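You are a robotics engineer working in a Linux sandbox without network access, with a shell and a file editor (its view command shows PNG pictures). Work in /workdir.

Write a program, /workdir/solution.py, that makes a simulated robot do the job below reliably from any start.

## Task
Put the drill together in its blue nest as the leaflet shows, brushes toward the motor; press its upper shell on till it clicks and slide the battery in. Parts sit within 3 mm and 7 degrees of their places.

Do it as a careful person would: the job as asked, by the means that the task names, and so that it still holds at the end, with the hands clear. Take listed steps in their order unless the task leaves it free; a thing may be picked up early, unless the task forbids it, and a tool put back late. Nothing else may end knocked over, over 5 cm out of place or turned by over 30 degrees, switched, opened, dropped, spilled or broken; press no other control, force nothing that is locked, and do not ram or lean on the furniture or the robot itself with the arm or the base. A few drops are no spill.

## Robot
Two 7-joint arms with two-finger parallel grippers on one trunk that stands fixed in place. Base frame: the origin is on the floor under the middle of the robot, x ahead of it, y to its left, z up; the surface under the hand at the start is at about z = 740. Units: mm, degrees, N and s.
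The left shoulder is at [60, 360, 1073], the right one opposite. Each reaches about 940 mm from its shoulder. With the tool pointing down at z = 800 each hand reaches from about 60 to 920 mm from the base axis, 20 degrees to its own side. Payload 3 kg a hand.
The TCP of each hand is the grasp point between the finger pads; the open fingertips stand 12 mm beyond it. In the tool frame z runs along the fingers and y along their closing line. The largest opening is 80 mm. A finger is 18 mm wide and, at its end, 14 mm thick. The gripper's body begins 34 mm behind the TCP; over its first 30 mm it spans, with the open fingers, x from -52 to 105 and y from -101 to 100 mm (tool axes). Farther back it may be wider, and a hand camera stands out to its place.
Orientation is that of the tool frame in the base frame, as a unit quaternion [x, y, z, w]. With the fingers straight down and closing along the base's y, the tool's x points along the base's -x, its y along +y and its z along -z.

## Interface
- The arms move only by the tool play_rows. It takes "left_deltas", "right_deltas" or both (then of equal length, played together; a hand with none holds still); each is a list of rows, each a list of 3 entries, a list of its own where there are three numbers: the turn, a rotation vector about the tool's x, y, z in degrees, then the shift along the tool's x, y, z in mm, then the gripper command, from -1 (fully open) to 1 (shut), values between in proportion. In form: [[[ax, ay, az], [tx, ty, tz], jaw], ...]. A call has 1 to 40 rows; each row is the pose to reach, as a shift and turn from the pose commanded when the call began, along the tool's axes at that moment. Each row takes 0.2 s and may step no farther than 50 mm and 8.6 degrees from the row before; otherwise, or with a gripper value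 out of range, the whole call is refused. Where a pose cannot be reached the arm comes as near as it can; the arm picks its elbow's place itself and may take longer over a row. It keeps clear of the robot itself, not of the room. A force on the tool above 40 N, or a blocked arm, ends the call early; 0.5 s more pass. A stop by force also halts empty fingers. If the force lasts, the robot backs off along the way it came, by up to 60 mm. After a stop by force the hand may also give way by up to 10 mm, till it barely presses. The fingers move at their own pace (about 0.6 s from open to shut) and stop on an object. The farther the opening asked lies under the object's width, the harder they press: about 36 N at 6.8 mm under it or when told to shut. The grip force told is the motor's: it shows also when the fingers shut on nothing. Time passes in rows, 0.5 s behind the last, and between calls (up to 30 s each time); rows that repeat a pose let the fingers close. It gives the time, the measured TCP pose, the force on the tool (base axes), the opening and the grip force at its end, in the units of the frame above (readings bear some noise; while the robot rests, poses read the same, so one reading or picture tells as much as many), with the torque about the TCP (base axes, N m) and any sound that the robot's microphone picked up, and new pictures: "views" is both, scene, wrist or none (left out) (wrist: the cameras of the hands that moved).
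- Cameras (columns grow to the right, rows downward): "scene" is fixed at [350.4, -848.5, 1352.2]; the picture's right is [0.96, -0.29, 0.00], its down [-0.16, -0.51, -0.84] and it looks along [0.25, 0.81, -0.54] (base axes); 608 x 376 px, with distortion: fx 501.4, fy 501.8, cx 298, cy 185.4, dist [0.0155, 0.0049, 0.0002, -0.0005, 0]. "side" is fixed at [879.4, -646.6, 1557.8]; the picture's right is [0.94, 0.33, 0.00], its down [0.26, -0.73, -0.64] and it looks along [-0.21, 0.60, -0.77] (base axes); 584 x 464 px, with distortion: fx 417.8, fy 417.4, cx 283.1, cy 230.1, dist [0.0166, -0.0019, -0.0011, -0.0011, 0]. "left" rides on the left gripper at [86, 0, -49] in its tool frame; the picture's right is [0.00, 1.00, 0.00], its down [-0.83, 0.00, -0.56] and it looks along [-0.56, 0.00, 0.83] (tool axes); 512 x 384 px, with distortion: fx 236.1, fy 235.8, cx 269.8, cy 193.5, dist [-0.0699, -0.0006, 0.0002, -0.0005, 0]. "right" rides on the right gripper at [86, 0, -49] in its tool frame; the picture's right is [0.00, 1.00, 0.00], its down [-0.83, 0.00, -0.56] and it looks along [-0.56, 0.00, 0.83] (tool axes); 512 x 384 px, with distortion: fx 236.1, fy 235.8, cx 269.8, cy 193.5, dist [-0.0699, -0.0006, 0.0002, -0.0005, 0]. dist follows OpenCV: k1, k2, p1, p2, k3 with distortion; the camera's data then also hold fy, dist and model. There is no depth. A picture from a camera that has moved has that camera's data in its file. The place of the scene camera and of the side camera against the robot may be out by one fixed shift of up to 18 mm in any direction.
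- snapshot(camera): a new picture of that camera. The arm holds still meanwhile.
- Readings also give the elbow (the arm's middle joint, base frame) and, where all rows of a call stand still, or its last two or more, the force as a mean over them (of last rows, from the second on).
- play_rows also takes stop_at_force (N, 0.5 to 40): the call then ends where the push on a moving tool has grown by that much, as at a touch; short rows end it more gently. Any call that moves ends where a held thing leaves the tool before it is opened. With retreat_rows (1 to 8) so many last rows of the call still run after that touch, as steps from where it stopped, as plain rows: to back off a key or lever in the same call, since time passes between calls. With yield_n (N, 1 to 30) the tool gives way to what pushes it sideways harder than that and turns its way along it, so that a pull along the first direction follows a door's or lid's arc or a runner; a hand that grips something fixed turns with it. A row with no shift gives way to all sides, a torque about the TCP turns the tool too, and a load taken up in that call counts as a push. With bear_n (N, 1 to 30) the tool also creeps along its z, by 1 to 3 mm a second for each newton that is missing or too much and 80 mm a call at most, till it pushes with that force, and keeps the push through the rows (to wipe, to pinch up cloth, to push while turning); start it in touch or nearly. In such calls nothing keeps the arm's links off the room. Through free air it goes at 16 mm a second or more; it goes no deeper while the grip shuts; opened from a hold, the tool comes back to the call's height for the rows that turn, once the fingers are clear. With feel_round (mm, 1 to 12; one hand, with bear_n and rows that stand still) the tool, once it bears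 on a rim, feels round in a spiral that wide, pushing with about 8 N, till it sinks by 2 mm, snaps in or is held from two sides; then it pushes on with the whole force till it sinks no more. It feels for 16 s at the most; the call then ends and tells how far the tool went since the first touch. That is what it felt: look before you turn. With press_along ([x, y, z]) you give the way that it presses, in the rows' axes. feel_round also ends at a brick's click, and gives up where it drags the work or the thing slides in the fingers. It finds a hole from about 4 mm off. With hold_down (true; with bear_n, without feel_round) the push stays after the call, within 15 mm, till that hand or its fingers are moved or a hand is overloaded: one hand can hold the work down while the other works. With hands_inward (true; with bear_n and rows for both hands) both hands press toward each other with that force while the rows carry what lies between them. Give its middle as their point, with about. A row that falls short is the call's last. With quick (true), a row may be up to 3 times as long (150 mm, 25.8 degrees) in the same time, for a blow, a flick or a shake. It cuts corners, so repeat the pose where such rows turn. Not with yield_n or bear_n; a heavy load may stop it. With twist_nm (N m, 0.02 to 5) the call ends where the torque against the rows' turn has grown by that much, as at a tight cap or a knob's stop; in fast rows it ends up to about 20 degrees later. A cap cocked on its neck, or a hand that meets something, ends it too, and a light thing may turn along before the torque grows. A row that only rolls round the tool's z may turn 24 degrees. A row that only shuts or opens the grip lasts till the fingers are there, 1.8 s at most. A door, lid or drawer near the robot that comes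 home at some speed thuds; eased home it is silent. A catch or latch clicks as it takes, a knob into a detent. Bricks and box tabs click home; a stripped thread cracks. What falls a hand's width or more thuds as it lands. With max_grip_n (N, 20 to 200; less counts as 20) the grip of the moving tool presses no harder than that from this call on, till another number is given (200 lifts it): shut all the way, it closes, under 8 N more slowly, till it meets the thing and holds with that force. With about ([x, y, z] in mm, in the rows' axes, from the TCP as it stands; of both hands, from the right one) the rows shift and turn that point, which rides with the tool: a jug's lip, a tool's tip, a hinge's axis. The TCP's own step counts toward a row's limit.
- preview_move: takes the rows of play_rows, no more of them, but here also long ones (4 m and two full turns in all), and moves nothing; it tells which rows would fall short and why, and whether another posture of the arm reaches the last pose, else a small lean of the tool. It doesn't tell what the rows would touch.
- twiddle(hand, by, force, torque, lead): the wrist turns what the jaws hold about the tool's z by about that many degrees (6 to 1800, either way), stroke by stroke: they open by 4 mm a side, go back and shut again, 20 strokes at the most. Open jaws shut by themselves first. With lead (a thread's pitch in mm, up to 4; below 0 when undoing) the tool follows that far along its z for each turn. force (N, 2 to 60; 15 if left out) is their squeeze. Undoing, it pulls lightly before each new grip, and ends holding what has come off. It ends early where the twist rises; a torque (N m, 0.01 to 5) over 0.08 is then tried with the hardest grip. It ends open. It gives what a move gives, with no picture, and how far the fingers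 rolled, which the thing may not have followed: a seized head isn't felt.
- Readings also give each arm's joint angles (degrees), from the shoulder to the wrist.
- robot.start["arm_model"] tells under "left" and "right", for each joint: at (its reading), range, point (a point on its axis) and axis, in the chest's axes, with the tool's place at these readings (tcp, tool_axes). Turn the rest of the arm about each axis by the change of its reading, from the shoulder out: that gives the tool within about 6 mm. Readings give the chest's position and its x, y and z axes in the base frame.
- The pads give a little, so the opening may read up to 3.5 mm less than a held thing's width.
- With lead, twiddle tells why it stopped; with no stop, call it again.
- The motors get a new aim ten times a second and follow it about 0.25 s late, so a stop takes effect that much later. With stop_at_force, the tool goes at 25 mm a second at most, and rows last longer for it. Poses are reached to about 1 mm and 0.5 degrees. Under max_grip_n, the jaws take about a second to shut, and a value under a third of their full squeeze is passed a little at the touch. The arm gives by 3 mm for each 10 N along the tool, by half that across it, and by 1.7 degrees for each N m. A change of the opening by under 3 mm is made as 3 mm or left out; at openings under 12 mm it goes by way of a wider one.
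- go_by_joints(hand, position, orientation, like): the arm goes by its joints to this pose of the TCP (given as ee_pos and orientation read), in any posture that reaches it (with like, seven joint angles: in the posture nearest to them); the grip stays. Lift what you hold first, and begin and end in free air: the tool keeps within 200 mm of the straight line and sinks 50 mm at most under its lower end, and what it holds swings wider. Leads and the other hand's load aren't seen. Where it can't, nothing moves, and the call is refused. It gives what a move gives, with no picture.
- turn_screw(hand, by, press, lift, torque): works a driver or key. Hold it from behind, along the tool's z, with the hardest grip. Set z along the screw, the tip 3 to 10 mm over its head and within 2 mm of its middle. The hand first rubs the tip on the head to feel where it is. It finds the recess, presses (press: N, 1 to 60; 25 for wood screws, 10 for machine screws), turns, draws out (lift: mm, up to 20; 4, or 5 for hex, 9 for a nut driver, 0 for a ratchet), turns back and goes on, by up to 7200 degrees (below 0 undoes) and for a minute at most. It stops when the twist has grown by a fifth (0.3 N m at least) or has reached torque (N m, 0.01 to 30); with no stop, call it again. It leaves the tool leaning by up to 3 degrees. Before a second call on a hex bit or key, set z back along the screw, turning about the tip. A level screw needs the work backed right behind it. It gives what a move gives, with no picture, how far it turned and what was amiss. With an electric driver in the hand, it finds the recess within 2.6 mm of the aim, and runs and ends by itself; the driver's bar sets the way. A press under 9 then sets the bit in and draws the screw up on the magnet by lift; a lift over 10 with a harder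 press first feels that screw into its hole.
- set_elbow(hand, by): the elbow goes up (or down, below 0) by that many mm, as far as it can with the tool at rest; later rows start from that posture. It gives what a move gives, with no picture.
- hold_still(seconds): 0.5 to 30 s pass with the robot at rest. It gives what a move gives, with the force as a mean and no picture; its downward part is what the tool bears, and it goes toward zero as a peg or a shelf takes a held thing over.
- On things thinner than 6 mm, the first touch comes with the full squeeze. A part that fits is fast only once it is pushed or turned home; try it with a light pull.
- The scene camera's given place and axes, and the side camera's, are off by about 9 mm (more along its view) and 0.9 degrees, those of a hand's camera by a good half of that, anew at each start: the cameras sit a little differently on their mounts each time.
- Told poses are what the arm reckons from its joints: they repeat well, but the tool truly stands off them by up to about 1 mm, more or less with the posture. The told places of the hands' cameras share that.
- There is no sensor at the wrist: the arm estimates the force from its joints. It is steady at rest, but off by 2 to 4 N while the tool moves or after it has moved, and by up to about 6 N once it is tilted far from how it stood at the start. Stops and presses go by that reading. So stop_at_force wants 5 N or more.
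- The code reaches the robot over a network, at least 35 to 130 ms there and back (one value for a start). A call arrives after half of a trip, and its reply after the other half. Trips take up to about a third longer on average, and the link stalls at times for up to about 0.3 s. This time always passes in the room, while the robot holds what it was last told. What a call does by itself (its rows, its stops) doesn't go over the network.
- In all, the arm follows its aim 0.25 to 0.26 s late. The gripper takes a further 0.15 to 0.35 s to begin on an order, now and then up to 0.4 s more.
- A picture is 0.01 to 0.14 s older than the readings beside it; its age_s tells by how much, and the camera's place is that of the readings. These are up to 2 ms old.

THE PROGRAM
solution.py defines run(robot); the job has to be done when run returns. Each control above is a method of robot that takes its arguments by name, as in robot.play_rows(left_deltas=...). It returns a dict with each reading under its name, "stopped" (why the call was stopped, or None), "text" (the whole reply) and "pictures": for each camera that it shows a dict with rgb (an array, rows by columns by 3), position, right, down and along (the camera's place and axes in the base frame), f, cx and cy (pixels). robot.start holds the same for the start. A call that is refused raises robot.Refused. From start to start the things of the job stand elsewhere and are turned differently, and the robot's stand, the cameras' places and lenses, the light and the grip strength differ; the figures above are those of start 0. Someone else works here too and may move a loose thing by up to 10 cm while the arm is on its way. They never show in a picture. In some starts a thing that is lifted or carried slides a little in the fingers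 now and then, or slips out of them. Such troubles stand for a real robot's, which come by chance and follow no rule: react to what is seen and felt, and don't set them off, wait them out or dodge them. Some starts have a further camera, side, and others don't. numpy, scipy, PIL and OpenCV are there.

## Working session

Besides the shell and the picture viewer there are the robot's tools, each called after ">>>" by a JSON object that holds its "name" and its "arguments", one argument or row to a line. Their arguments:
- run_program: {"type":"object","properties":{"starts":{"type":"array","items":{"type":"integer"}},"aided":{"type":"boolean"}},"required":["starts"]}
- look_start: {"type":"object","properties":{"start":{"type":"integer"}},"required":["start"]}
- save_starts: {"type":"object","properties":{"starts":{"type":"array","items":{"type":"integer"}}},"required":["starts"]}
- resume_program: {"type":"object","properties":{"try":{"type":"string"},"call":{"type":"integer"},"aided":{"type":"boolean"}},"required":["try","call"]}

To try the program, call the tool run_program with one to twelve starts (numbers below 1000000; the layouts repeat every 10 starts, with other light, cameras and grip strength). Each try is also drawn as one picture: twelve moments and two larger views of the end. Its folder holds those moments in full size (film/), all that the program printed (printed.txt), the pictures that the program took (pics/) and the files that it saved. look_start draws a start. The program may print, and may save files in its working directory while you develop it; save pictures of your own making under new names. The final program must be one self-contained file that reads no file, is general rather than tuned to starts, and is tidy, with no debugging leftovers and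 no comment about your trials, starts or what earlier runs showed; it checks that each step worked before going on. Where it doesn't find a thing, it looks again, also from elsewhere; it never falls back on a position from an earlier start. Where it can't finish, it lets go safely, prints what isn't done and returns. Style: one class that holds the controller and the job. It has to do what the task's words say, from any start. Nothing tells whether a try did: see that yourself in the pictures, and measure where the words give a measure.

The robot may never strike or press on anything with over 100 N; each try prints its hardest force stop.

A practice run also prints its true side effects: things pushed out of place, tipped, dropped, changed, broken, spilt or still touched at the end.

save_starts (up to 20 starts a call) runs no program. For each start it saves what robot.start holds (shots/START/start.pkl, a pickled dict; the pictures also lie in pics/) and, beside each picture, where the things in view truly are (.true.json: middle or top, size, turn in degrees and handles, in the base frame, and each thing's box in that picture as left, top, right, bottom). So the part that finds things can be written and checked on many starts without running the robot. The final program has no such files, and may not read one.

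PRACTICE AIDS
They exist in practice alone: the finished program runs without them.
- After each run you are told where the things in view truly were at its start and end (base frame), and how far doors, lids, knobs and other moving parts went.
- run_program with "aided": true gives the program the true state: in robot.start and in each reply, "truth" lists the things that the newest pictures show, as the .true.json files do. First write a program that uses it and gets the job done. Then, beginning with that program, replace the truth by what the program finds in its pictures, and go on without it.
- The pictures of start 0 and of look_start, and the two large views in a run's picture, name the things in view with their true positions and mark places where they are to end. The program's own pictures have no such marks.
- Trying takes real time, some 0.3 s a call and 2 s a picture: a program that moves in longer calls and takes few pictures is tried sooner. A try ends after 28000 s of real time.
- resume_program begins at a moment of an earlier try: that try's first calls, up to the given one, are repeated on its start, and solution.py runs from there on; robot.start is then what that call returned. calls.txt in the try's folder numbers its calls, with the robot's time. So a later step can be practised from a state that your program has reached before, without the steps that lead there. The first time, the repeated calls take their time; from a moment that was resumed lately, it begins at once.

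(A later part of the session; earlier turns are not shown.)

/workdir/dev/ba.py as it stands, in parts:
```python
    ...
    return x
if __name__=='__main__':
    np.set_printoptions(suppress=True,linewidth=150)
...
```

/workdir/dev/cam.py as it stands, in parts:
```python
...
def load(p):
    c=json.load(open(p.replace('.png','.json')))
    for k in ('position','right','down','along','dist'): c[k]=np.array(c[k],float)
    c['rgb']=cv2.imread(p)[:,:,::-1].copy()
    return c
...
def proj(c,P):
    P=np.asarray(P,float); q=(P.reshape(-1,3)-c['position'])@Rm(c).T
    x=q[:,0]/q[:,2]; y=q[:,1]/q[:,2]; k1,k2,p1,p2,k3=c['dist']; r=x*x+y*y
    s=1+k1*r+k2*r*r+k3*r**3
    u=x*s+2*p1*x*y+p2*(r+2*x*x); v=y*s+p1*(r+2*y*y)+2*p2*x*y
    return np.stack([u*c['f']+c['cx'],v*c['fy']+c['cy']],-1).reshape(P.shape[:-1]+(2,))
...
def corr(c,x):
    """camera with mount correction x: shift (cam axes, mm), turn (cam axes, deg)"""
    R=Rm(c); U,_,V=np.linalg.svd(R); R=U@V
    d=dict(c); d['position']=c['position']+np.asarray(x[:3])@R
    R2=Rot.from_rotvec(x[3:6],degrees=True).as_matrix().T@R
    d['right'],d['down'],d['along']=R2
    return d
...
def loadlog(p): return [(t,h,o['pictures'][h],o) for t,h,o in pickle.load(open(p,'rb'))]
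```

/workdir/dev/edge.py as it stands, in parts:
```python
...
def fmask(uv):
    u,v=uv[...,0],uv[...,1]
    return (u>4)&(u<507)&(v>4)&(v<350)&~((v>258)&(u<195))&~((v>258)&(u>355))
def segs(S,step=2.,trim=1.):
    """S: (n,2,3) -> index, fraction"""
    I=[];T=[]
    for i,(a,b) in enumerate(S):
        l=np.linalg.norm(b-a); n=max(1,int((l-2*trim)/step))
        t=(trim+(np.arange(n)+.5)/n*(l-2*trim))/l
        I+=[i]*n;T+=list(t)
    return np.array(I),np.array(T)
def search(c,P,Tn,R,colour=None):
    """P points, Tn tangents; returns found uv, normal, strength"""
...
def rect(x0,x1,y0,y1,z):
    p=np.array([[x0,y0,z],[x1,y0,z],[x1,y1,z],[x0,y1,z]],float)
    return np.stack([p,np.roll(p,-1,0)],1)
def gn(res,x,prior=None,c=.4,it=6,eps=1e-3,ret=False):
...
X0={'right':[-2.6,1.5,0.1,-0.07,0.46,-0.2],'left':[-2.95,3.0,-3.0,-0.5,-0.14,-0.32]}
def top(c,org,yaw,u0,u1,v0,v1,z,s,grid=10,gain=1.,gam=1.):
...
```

View /workdir/pics/m.png

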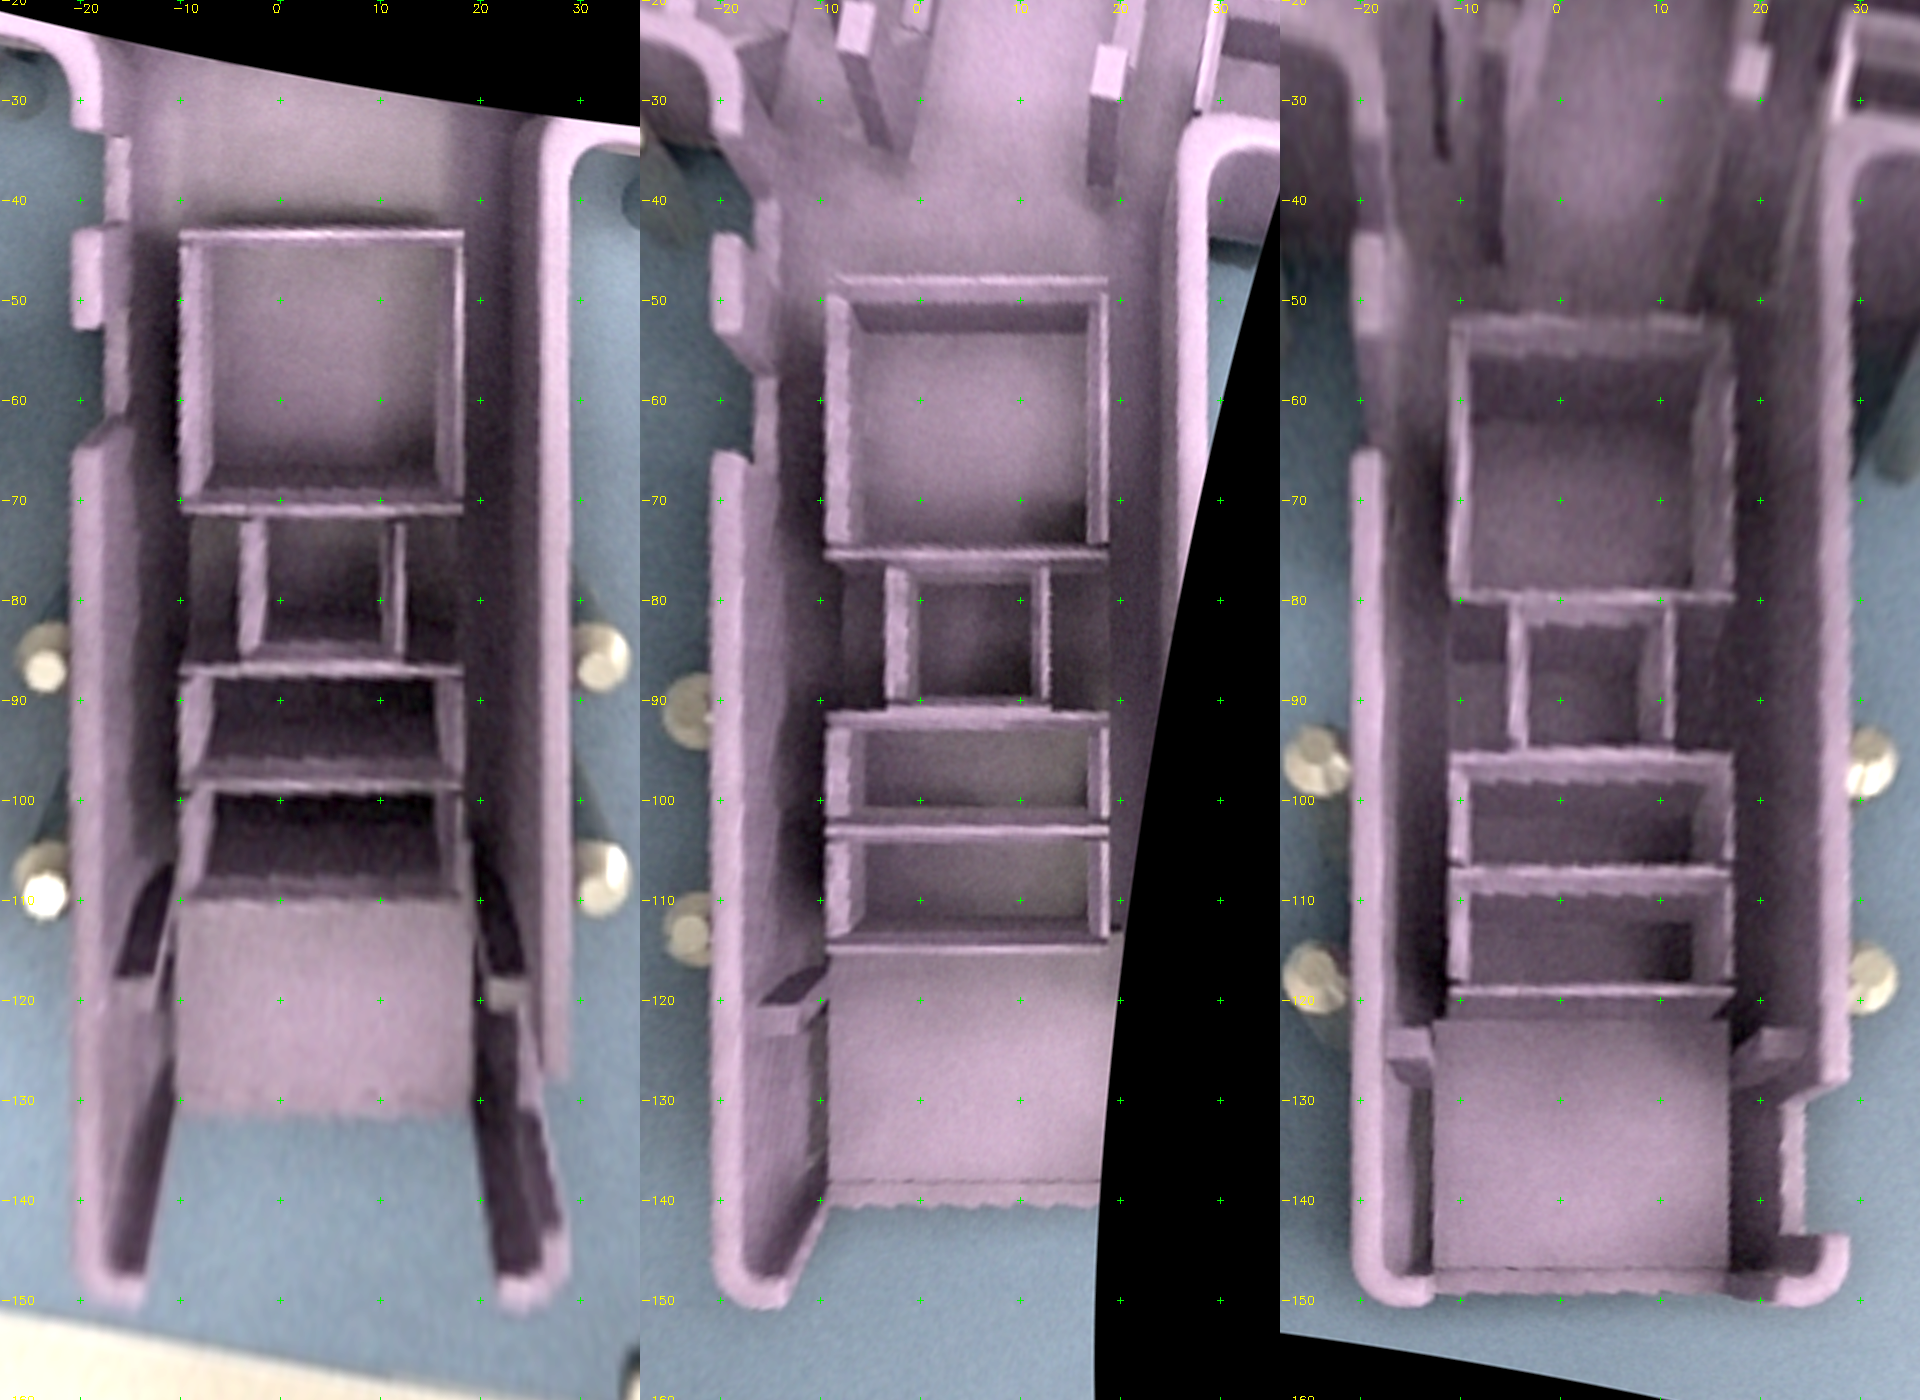

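```bash
cd /workdir; cat > dev/t4.py <<'E'
from edge import *
L=loadlog('runs/005_start0/log.pkl')
cs=[corr(l[2],X0[l[1]]) for l in L[7:31]]
def rot(a): a=np.radians(a); return np.array([[np.cos(a),-np.sin(a),0],[np.sin(a),np.cos(a),0],[0,0,1]])
G=dict(X=698.4,Y=-83.7,yaw=-90,z=770,hw=27.6,hl=70.5,t=2.7,ang=10,u0=4,gw=25,
 bu=39.5,bv=14.5,bw=8,bh=7.6,bz=765.5,fu=61.5,fw=5.6,fh=17,fz=766,
 tb=-60.5,tw=15,th=15,tz=763.5,cw=8.7,cz=763.5,gb=-92.5,mb=-104.8,eb=-117.3,gw2=15,gz=763.5,
 rz=758.5,lz=758.5,yz=758.5,kz=758.5,sz=758,r1=-20.5,r2=-2.5,r3=23.3,rw=1.5,ribz=770,bayz=752,baye=-148.5)
N=list(G)
def model(x):
    g=type('g',(),dict(zip(N,x))); S=[];H=[]
    # bright side lies to the left of a->b
    def line(T,a,b,z): T.append([[*a,z],[*b,z]])
    def rc(T,u0,u1,v0,v1,z): T+=list(rect(u0,u1,v0,v1,z))
    z=g.z
    line(S,(62,g.hw),(-30,g.hw),z); line(S,(-16,g.hw-g.t),(62,g.hw-g.t),z)
    line(S,(g.hl,-20),(g.hl,20),z); line(S,(g.hl-g.t,20),(g.hl-g.t,-20),z)
    line(S,(40,-g.hw),(62,-g.hw),z); line(S,(62,g.t-g.hw),(40,g.t-g.hw),z)
    line(S,(-41,-g.hw),(-23,-g.hw),z); line(S,(-23,g.t-g.hw),(-41,g.t-g.hw),z)
    line(S,(-52,g.hw),(-62,g.hw),z); line(S,(-g.hl,21),(-g.hl,17),z); line(S,(-g.hl,-17),(-g.hl,-21),z)
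    line(H,(-g.gw,-67),(-g.gw,-142),z); line(H,(g.t-g.gw,-142),(g.t-g.gw,-67),z)
    line(H,(g.gw,-125),(g.gw,-40),z); line(H,(g.gw-g.t,-40),(g.gw-g.t,-125),z)
    for s in(1,-1): rc(S,g.bu-g.bw,g.bu+g.bw,s*g.bv-g.bh,s*g.bv+g.bh,g.bz)
    rc(S,g.fu-g.fw,g.fu+g.fw,-g.fh,g.fh,g.fz)
    line(H,(g.tw,g.tb+g.th),(-g.tw,g.tb+g.th),g.tz); line(H,(-g.tw,g.tb+g.th),(-g.tw,g.tb-g.th),g.tz); line(H,(g.tw,g.tb-g.th),(g.tw,g.tb+g.th),g.tz)
    line(H,(-g.tw,g.tb-g.th),(-9,g.tb-g.th),g.tz); line(H,(9,g.tb-g.th),(g.tw,g.tb-g.th),g.tz)
    line(H,(-g.cw,-77),(-g.cw,-91),g.cz); line(H,(g.cw,-91),(g.cw,-77),g.cz)
    line(H,(g.gw2,g.gb),(9,g.gb),g.gz); line(H,(-9,g.gb),(-g.gw2,g.gb),g.gz)
    line(H,(-g.gw2,g.gb),(-g.gw2,g.eb),g.gz); line(H,(g.gw2,g.eb),(g.gw2,g.gb),g.gz); line(H,(-g.gw2,g.eb),(g.gw2,g.eb),g.gz)
    line(S,(-35,g.hw),(-46,g.hw),g.rz); line(S,(-55,-g.hw),(-45,-g.hw),g.lz)
    line(H,(-g.gw,-34),(-g.gw,-41),g.yz); line(H,(-g.gw,-54),(-g.gw,-63),g.sz); line(H,(g.gw,-141),(g.gw,-129),g.kz)
    line(H,(-14,g.baye),(14,g.baye),g.bayz)
    for r in (g.r1,g.r2,g.r3): rc(S,r-g.rw,r+g.rw,-24.5,-21,g.ribz)
    H=np.array(H)@rot(g.ang).T+[g.u0,0,0]
    return np.concatenate([np.array(S),H])@rot(g.yaw).T+[g.X,g.Y,0]
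g0=np.array(list(G.values()),float); n=len(g0)
I,T=segs(model(g0),1.5,.6)
pts=lambda S:S[I,0]+(S[I,1]-S[I,0])*T[:,None]
x=np.r_[g0,np.zeros(3*len(cs))]; x00=x.copy(); pw=np.r_[np.full(n,.1),np.full(3*len(cs),1.)]
def cams(x): return [dict(c,position=c['position']+x[n+3*i:n+3*i+3]) for i,c in enumerate(cs)]
for R in (4,3,2,2,1.5):
    S=model(x[:n]); Tn=(S[I,1]-S[I,0]); Tn/=np.linalg.norm(Tn,axis=1)[:,None]; P=pts(S); A=[]
    for c in cams(x):
        q,nn,k=search(c,P,Tn,R,np.tile([.6,.45,.65],(len(P),1))); ok=(k>10)&(np.linalg.norm(P-c['position'],axis=1)<125)
        A.append((q[ok],nn[ok],ok))
    def res(x):
        P=pts(model(x[:n]))
        return np.concatenate([((proj(c,P[ok])-q)*nn).sum(1) for c,(q,nn,ok) in zip(cams(x),A)])
    x,sd=gn(res,x,(x00,pw),c=.5,it=2,ret=True)
    print(len(res(x)),np.median(abs(res(x))))
print(', '.join(f'{a}={b:.2f}({s*.4:.2f})' for a,b,s in zip(N,x,sd))); print(x[n:].reshape(-1,3).T)
pickle.dump(cams(x),open('dev/shellcams.pkl','wb'))
ims=[]
for c in [cams(x)[i] for i in (7,13,16,21)]:
    im=cv2.resize(c['rgb'][:260,60:480,::-1],None,fx=2.3,fy=2.3,interpolation=cv2.INTER_CUBIC); im=cv2.convertScaleAbs(im,alpha=1.5)
    for a in proj(c,pts(model(x[:n]))): cv2.circle(im,tuple(np.int32(np.clip((a-[60,0]+.5)*2.3,-9999,9999))),1,(0,255,0),-1)
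    ims.append(im)
cv2.imwrite('pics/m.png',np.vstack([np.hstack(ims[:2]),np.hstack(ims[2:])]))
E
python3 dev/t4.py
```

```text
6989 0.18979068751942646
7231 0.18321765255093708
7153 0.18230845578670002
7154 0.18224495267456198
7133 0.18054913246400056
X=698.57(0.10), Y=-83.68(0.09), yaw=-89.94(0.01), z=769.69(0.13), hw=27.84(0.03), hl=70.89(0.09), t=2.88(0.01), ang=10.02(0.01), u0=4.08(0.04), gw=24.93(0.03), bu=40.98(0.06), bv=15.45(0.02), bw=8.41(0.01), bh=7.89(0.01), bz=764.95(0.13), fu=61.91(0.08), fw=5.44(0.01), fh=17.33(0.03), fz=766.22(0.13), tb=-58.29(0.07), tw=15.39(0.02), th=15.40(0.02), tz=763.06(0.13), cw=8.90(0.02), cz=763.02(0.14), gb=-92.34(0.12), mb=-104.80(4.00), eb=-116.67(0.14), gw2=15.38(0.02), gz=763.15(0.14), rz=758.62(0.16), lz=758.77(0.18), yz=758.58(0.17), kz=758.35(0.16), sz=758.76(0.16), r1=-20.49(0.06), r2=-2.49(0.04), r3=23.48(0.05), rw=1.57(0.02), ribz=769.51(0.13), bayz=748.70(0.20), baye=-149.60(0.19)
[[-0.27 -0.17 -0.11  0.39  0.17  0.23 -0.19 -0.11 -0.43  0.18 -0.2  -0.06 -0.23 -0.04 -0.01 -0.03  0.17  0.04  0.12  0.11  0.04  0.01  0.23  0.15]
 [ 0.14  0.18  0.18  0.15  0.12  0.28  0.1   0.19 -0.07  0.03  0.12 -0.04 -0.11 -0.05  0.21 -0.24 -0.24 -0.17 -0.12 -0.24 -0.06 -0.09 -0.15 -0.11]
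 [-0.01  0.04 -0.06  0.    0.28 -0.03  0.04  0.08  0.14 -0.02  0.17 -0.07 -0.24 -0.22 -0.13  0.05  0.22  0.23 -0.09 -0.2  -0.08 -0.14 -0.16  0.24]]
```

View /workdir/pics/m.png

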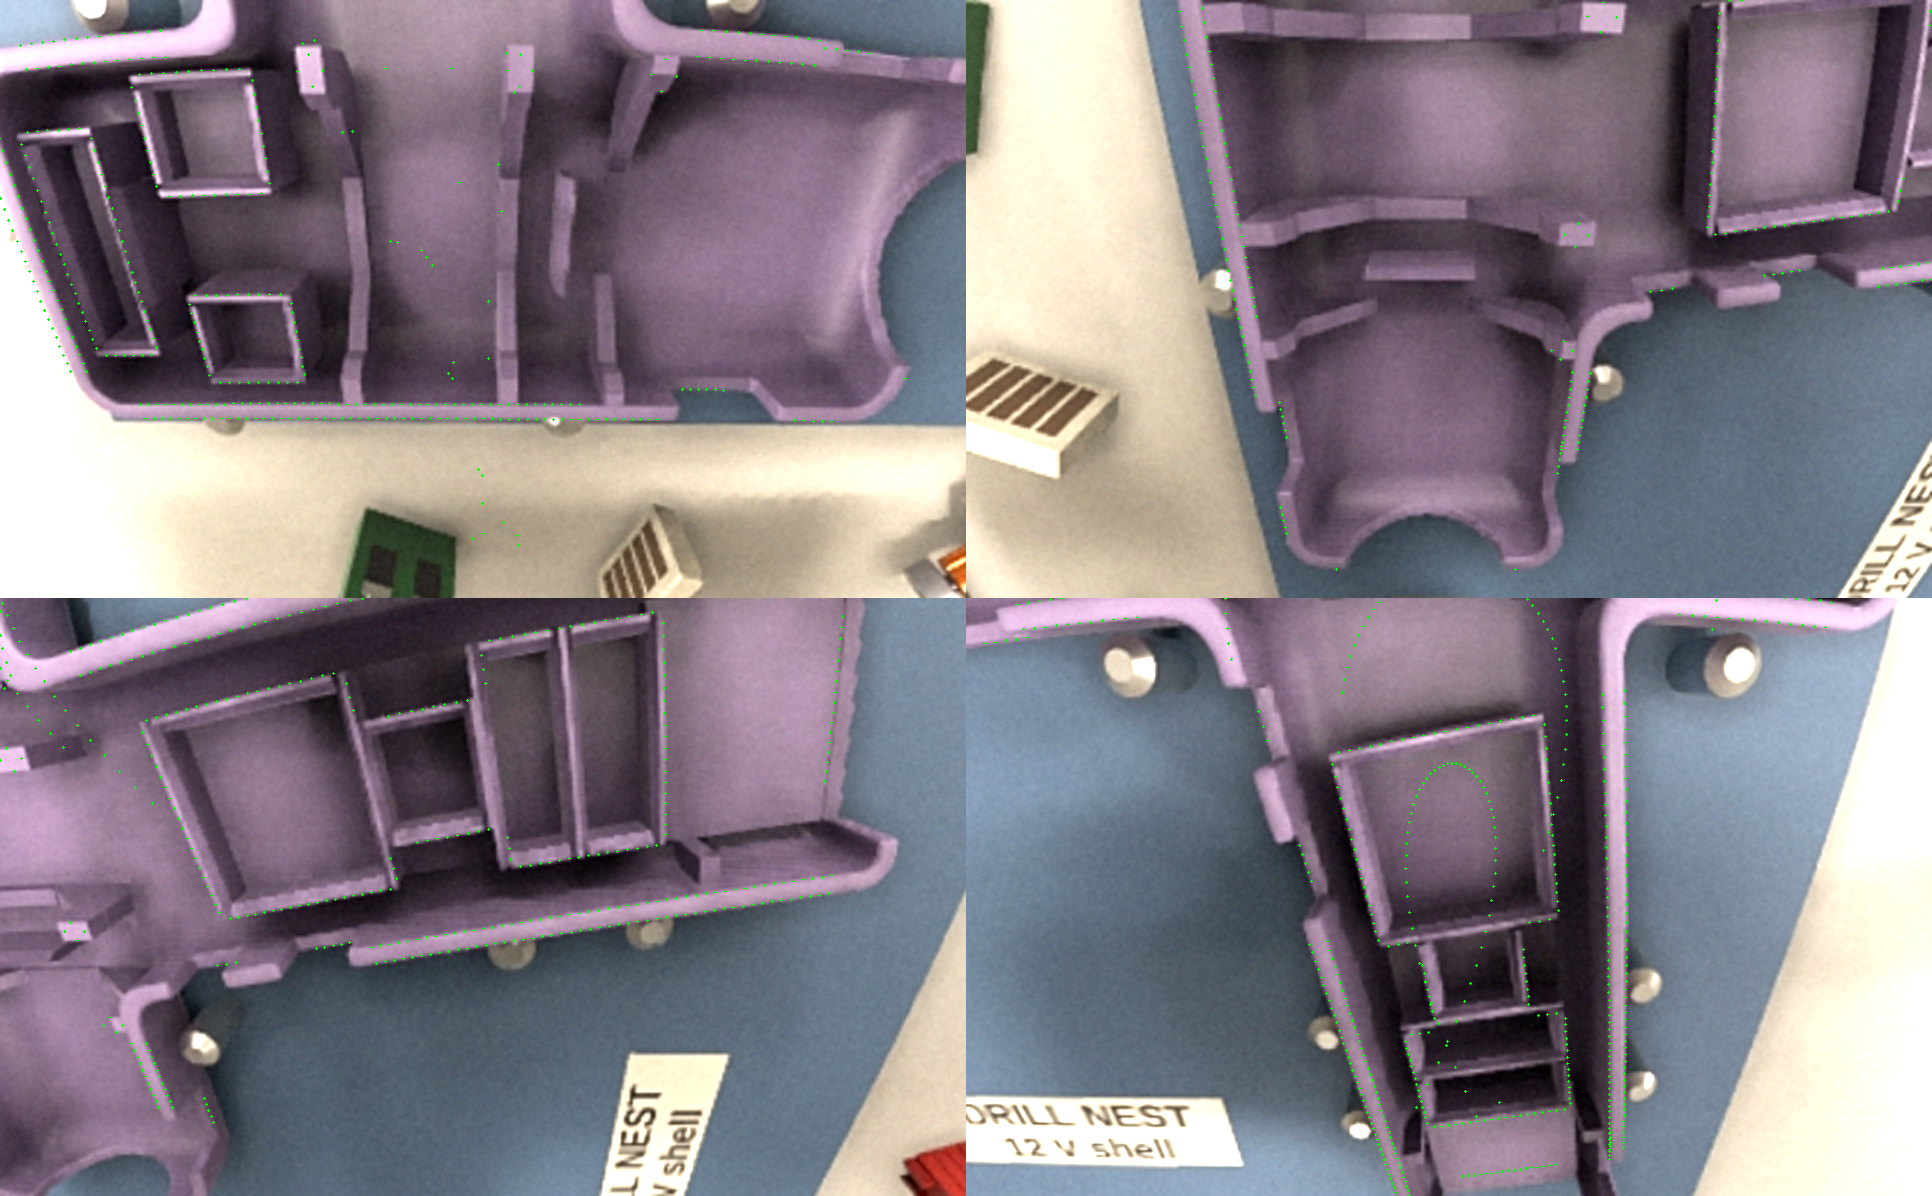

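```bash
cd /workdir; cat > dev/t3.py <<'E'
from edge import *
C=pickle.load(open('dev/shellcams.pkl','rb'))
org=(698.57,-83.68-4.0)
def mos(org,yaw,box,z,s,dmax=45):
    acc=[];W=[]
    a=np.radians(yaw); U,V=np.meshgrid(np.arange(box[0],box[1],1/s),np.arange(box[3],box[2],-1/s))
    P=np.stack([org[0]+U*np.cos(a)-V*np.sin(a),org[1]+U*np.sin(a)+V*np.cos(a),np.full_like(U,z)],-1)
    for c in C:
        im=top(c,org,yaw,*box,z,s,0,gain=1.5,gam=.8).astype(float); uv=proj(c,P)
        d=np.linalg.norm(P[...,:2]-c['position'][:2],axis=-1)
        w=fmask(uv)*np.exp(-(d/dmax)**2)*(d<80)
        acc.append(im*w[...,None]);W.append(w)
    im=(sum(acc)/(sum(W)[...,None]+1e-9)).astype(np.uint8)
    for u in range(int(np.ceil(box[0]/5))*5,int(box[1])+1,5):
        cv2.putText(im,str(u),(int((u-box[0])*s)-8,12),0,.4,(0,255,255),1)
        for v in range(int(np.ceil(box[2]/5))*5,int(box[3])+1,5):
            cv2.drawMarker(im,(int(round((u-box[0])*s)),int(round((box[3]-v)*s))),(0,255,0),cv2.MARKER_CROSS,5,1)
            cv2.putText(im,str(v),(0,int((box[3]-v)*s)+4),0,.4,(0,255,255),1)
    return im
if __name__=='__main__':
    cv2.imwrite('pics/m.png',np.hstack([mos(org,-79.94,(-32,32,-155,-25),z,10) for z in (769.7,763.1,749)]))
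    for z in (763.1,749):
        im=mos(org,-79.94,(-6,6,-125,-35),z,10).astype(float).mean((1,2))
        from scipy.signal import find_peaks
        print(z,[round(-35-i/10,1) for i in find_peaks(cv2.GaussianBlur(im,(1,0),sigmaX=3,sigmaY=3).ravel(),prominence=12)[0]])
E
python3 dev/t3.py
```

```text
763.1 [np.float64(-43.5), np.float64(-55.5), np.float64(-73.4), np.float64(-90.6), np.float64(-103.4), np.float64(-116.3)]
749 [np.float64(-55.5), np.float64(-76.8), np.float64(-96.5), np.float64(-105.2)]/workdir/dev/edge.py:55: RuntimeWarning: overflow encountered in cast
  uv=proj(c,P).astype(np.float32)
```

View /workdir/pics/m.png

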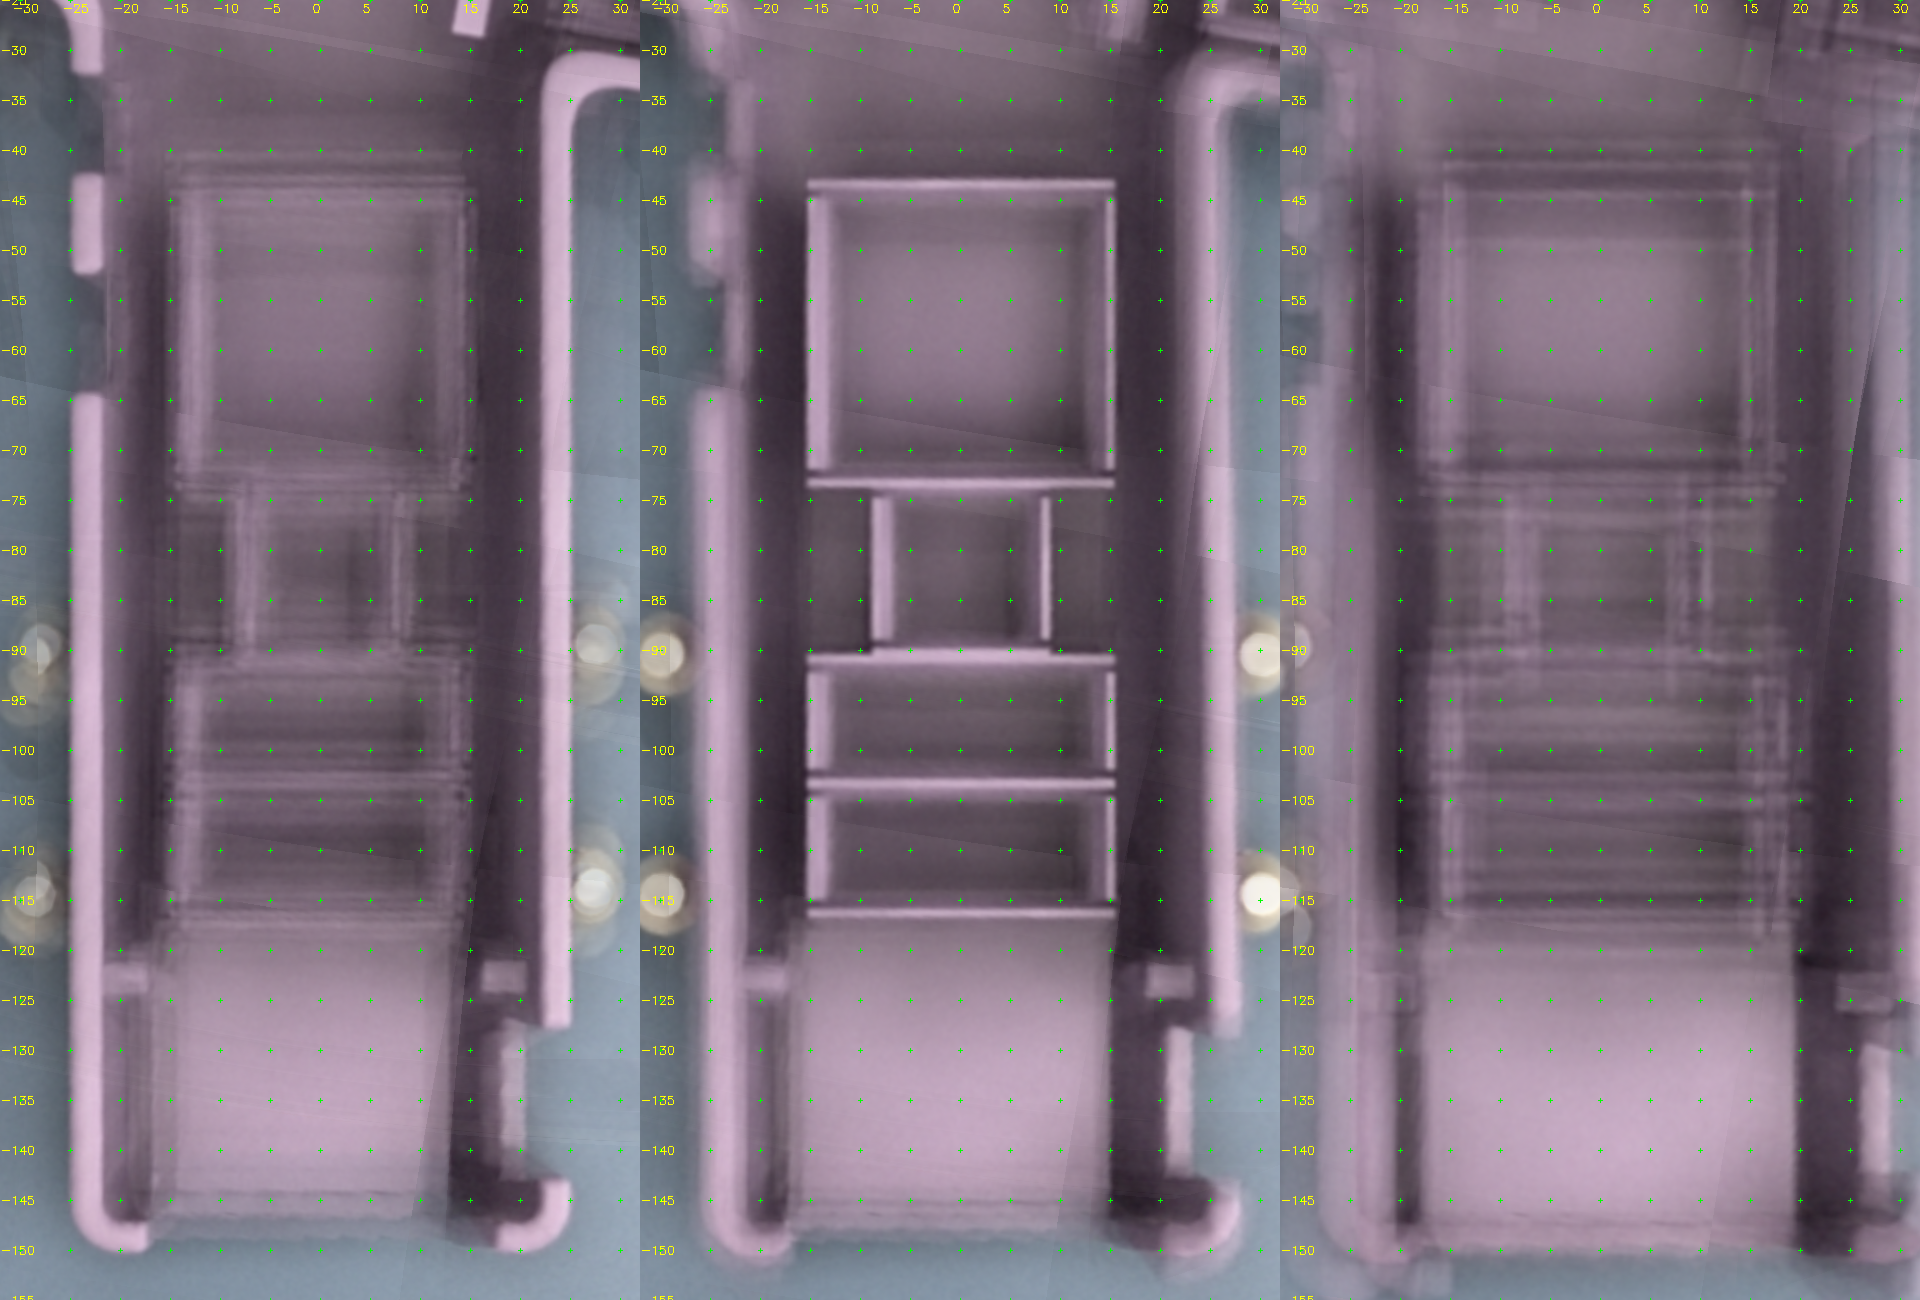

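```bash
cd /workdir; cat > dev/t5.py <<'E'
from t3 import *
cv2.imwrite('pics/m.png',np.vstack([mos((698.57,-83.68),-89.94,(-76,76,-35,33),z,10) for z in (769.7,)]))
L=loadlog('runs/005_start0/log.pkl')
def crop(c,P,half,n=270):
    """virtual upright camera looking at P"""
    d=np.array(P,float)-c['position']; D=np.linalg.norm(d); d/=D
    r=np.cross(d,[0,0,1.]); r/=np.linalg.norm(r); dn=np.cross(d,r)
    g=np.mgrid[-1:1:n*1j,-1:1:n*1j]*half
    uv=proj(c,np.array(P)+g[1][...,None]*r+g[0][...,None]*dn).astype(np.float32)
    return cv2.remap(c['rgb'],uv[...,0],uv[...,1],cv2.INTER_CUBIC)[:,:,::-1]
T={}
for t in pickle.load(open('shots/0/start.pkl','rb')).get('truth',json.load(open('shots/0/pics/000_scene.true.json'))['things']): T.setdefault(t['name'],t)
rows=[]
for n,half in (('red speed slide',20),('yellow reversing lever',20),('white work light',20),('brass brush holder',20),('belt clip',32),('grey terminal block',26),('trigger switch',38)):
    ims=[crop(corr(c,X0[h]),T[n]['centre'],half) for t,h,c,o in L if t==n]
    ims+=[ims[0]*0]*(7-len(ims)); rows.append(np.hstack(ims))
cv2.imwrite('pics/m2.png',np.vstack(rows))
E
python3 dev/t5.py 2>/dev/null
```

```text
(no output)
```

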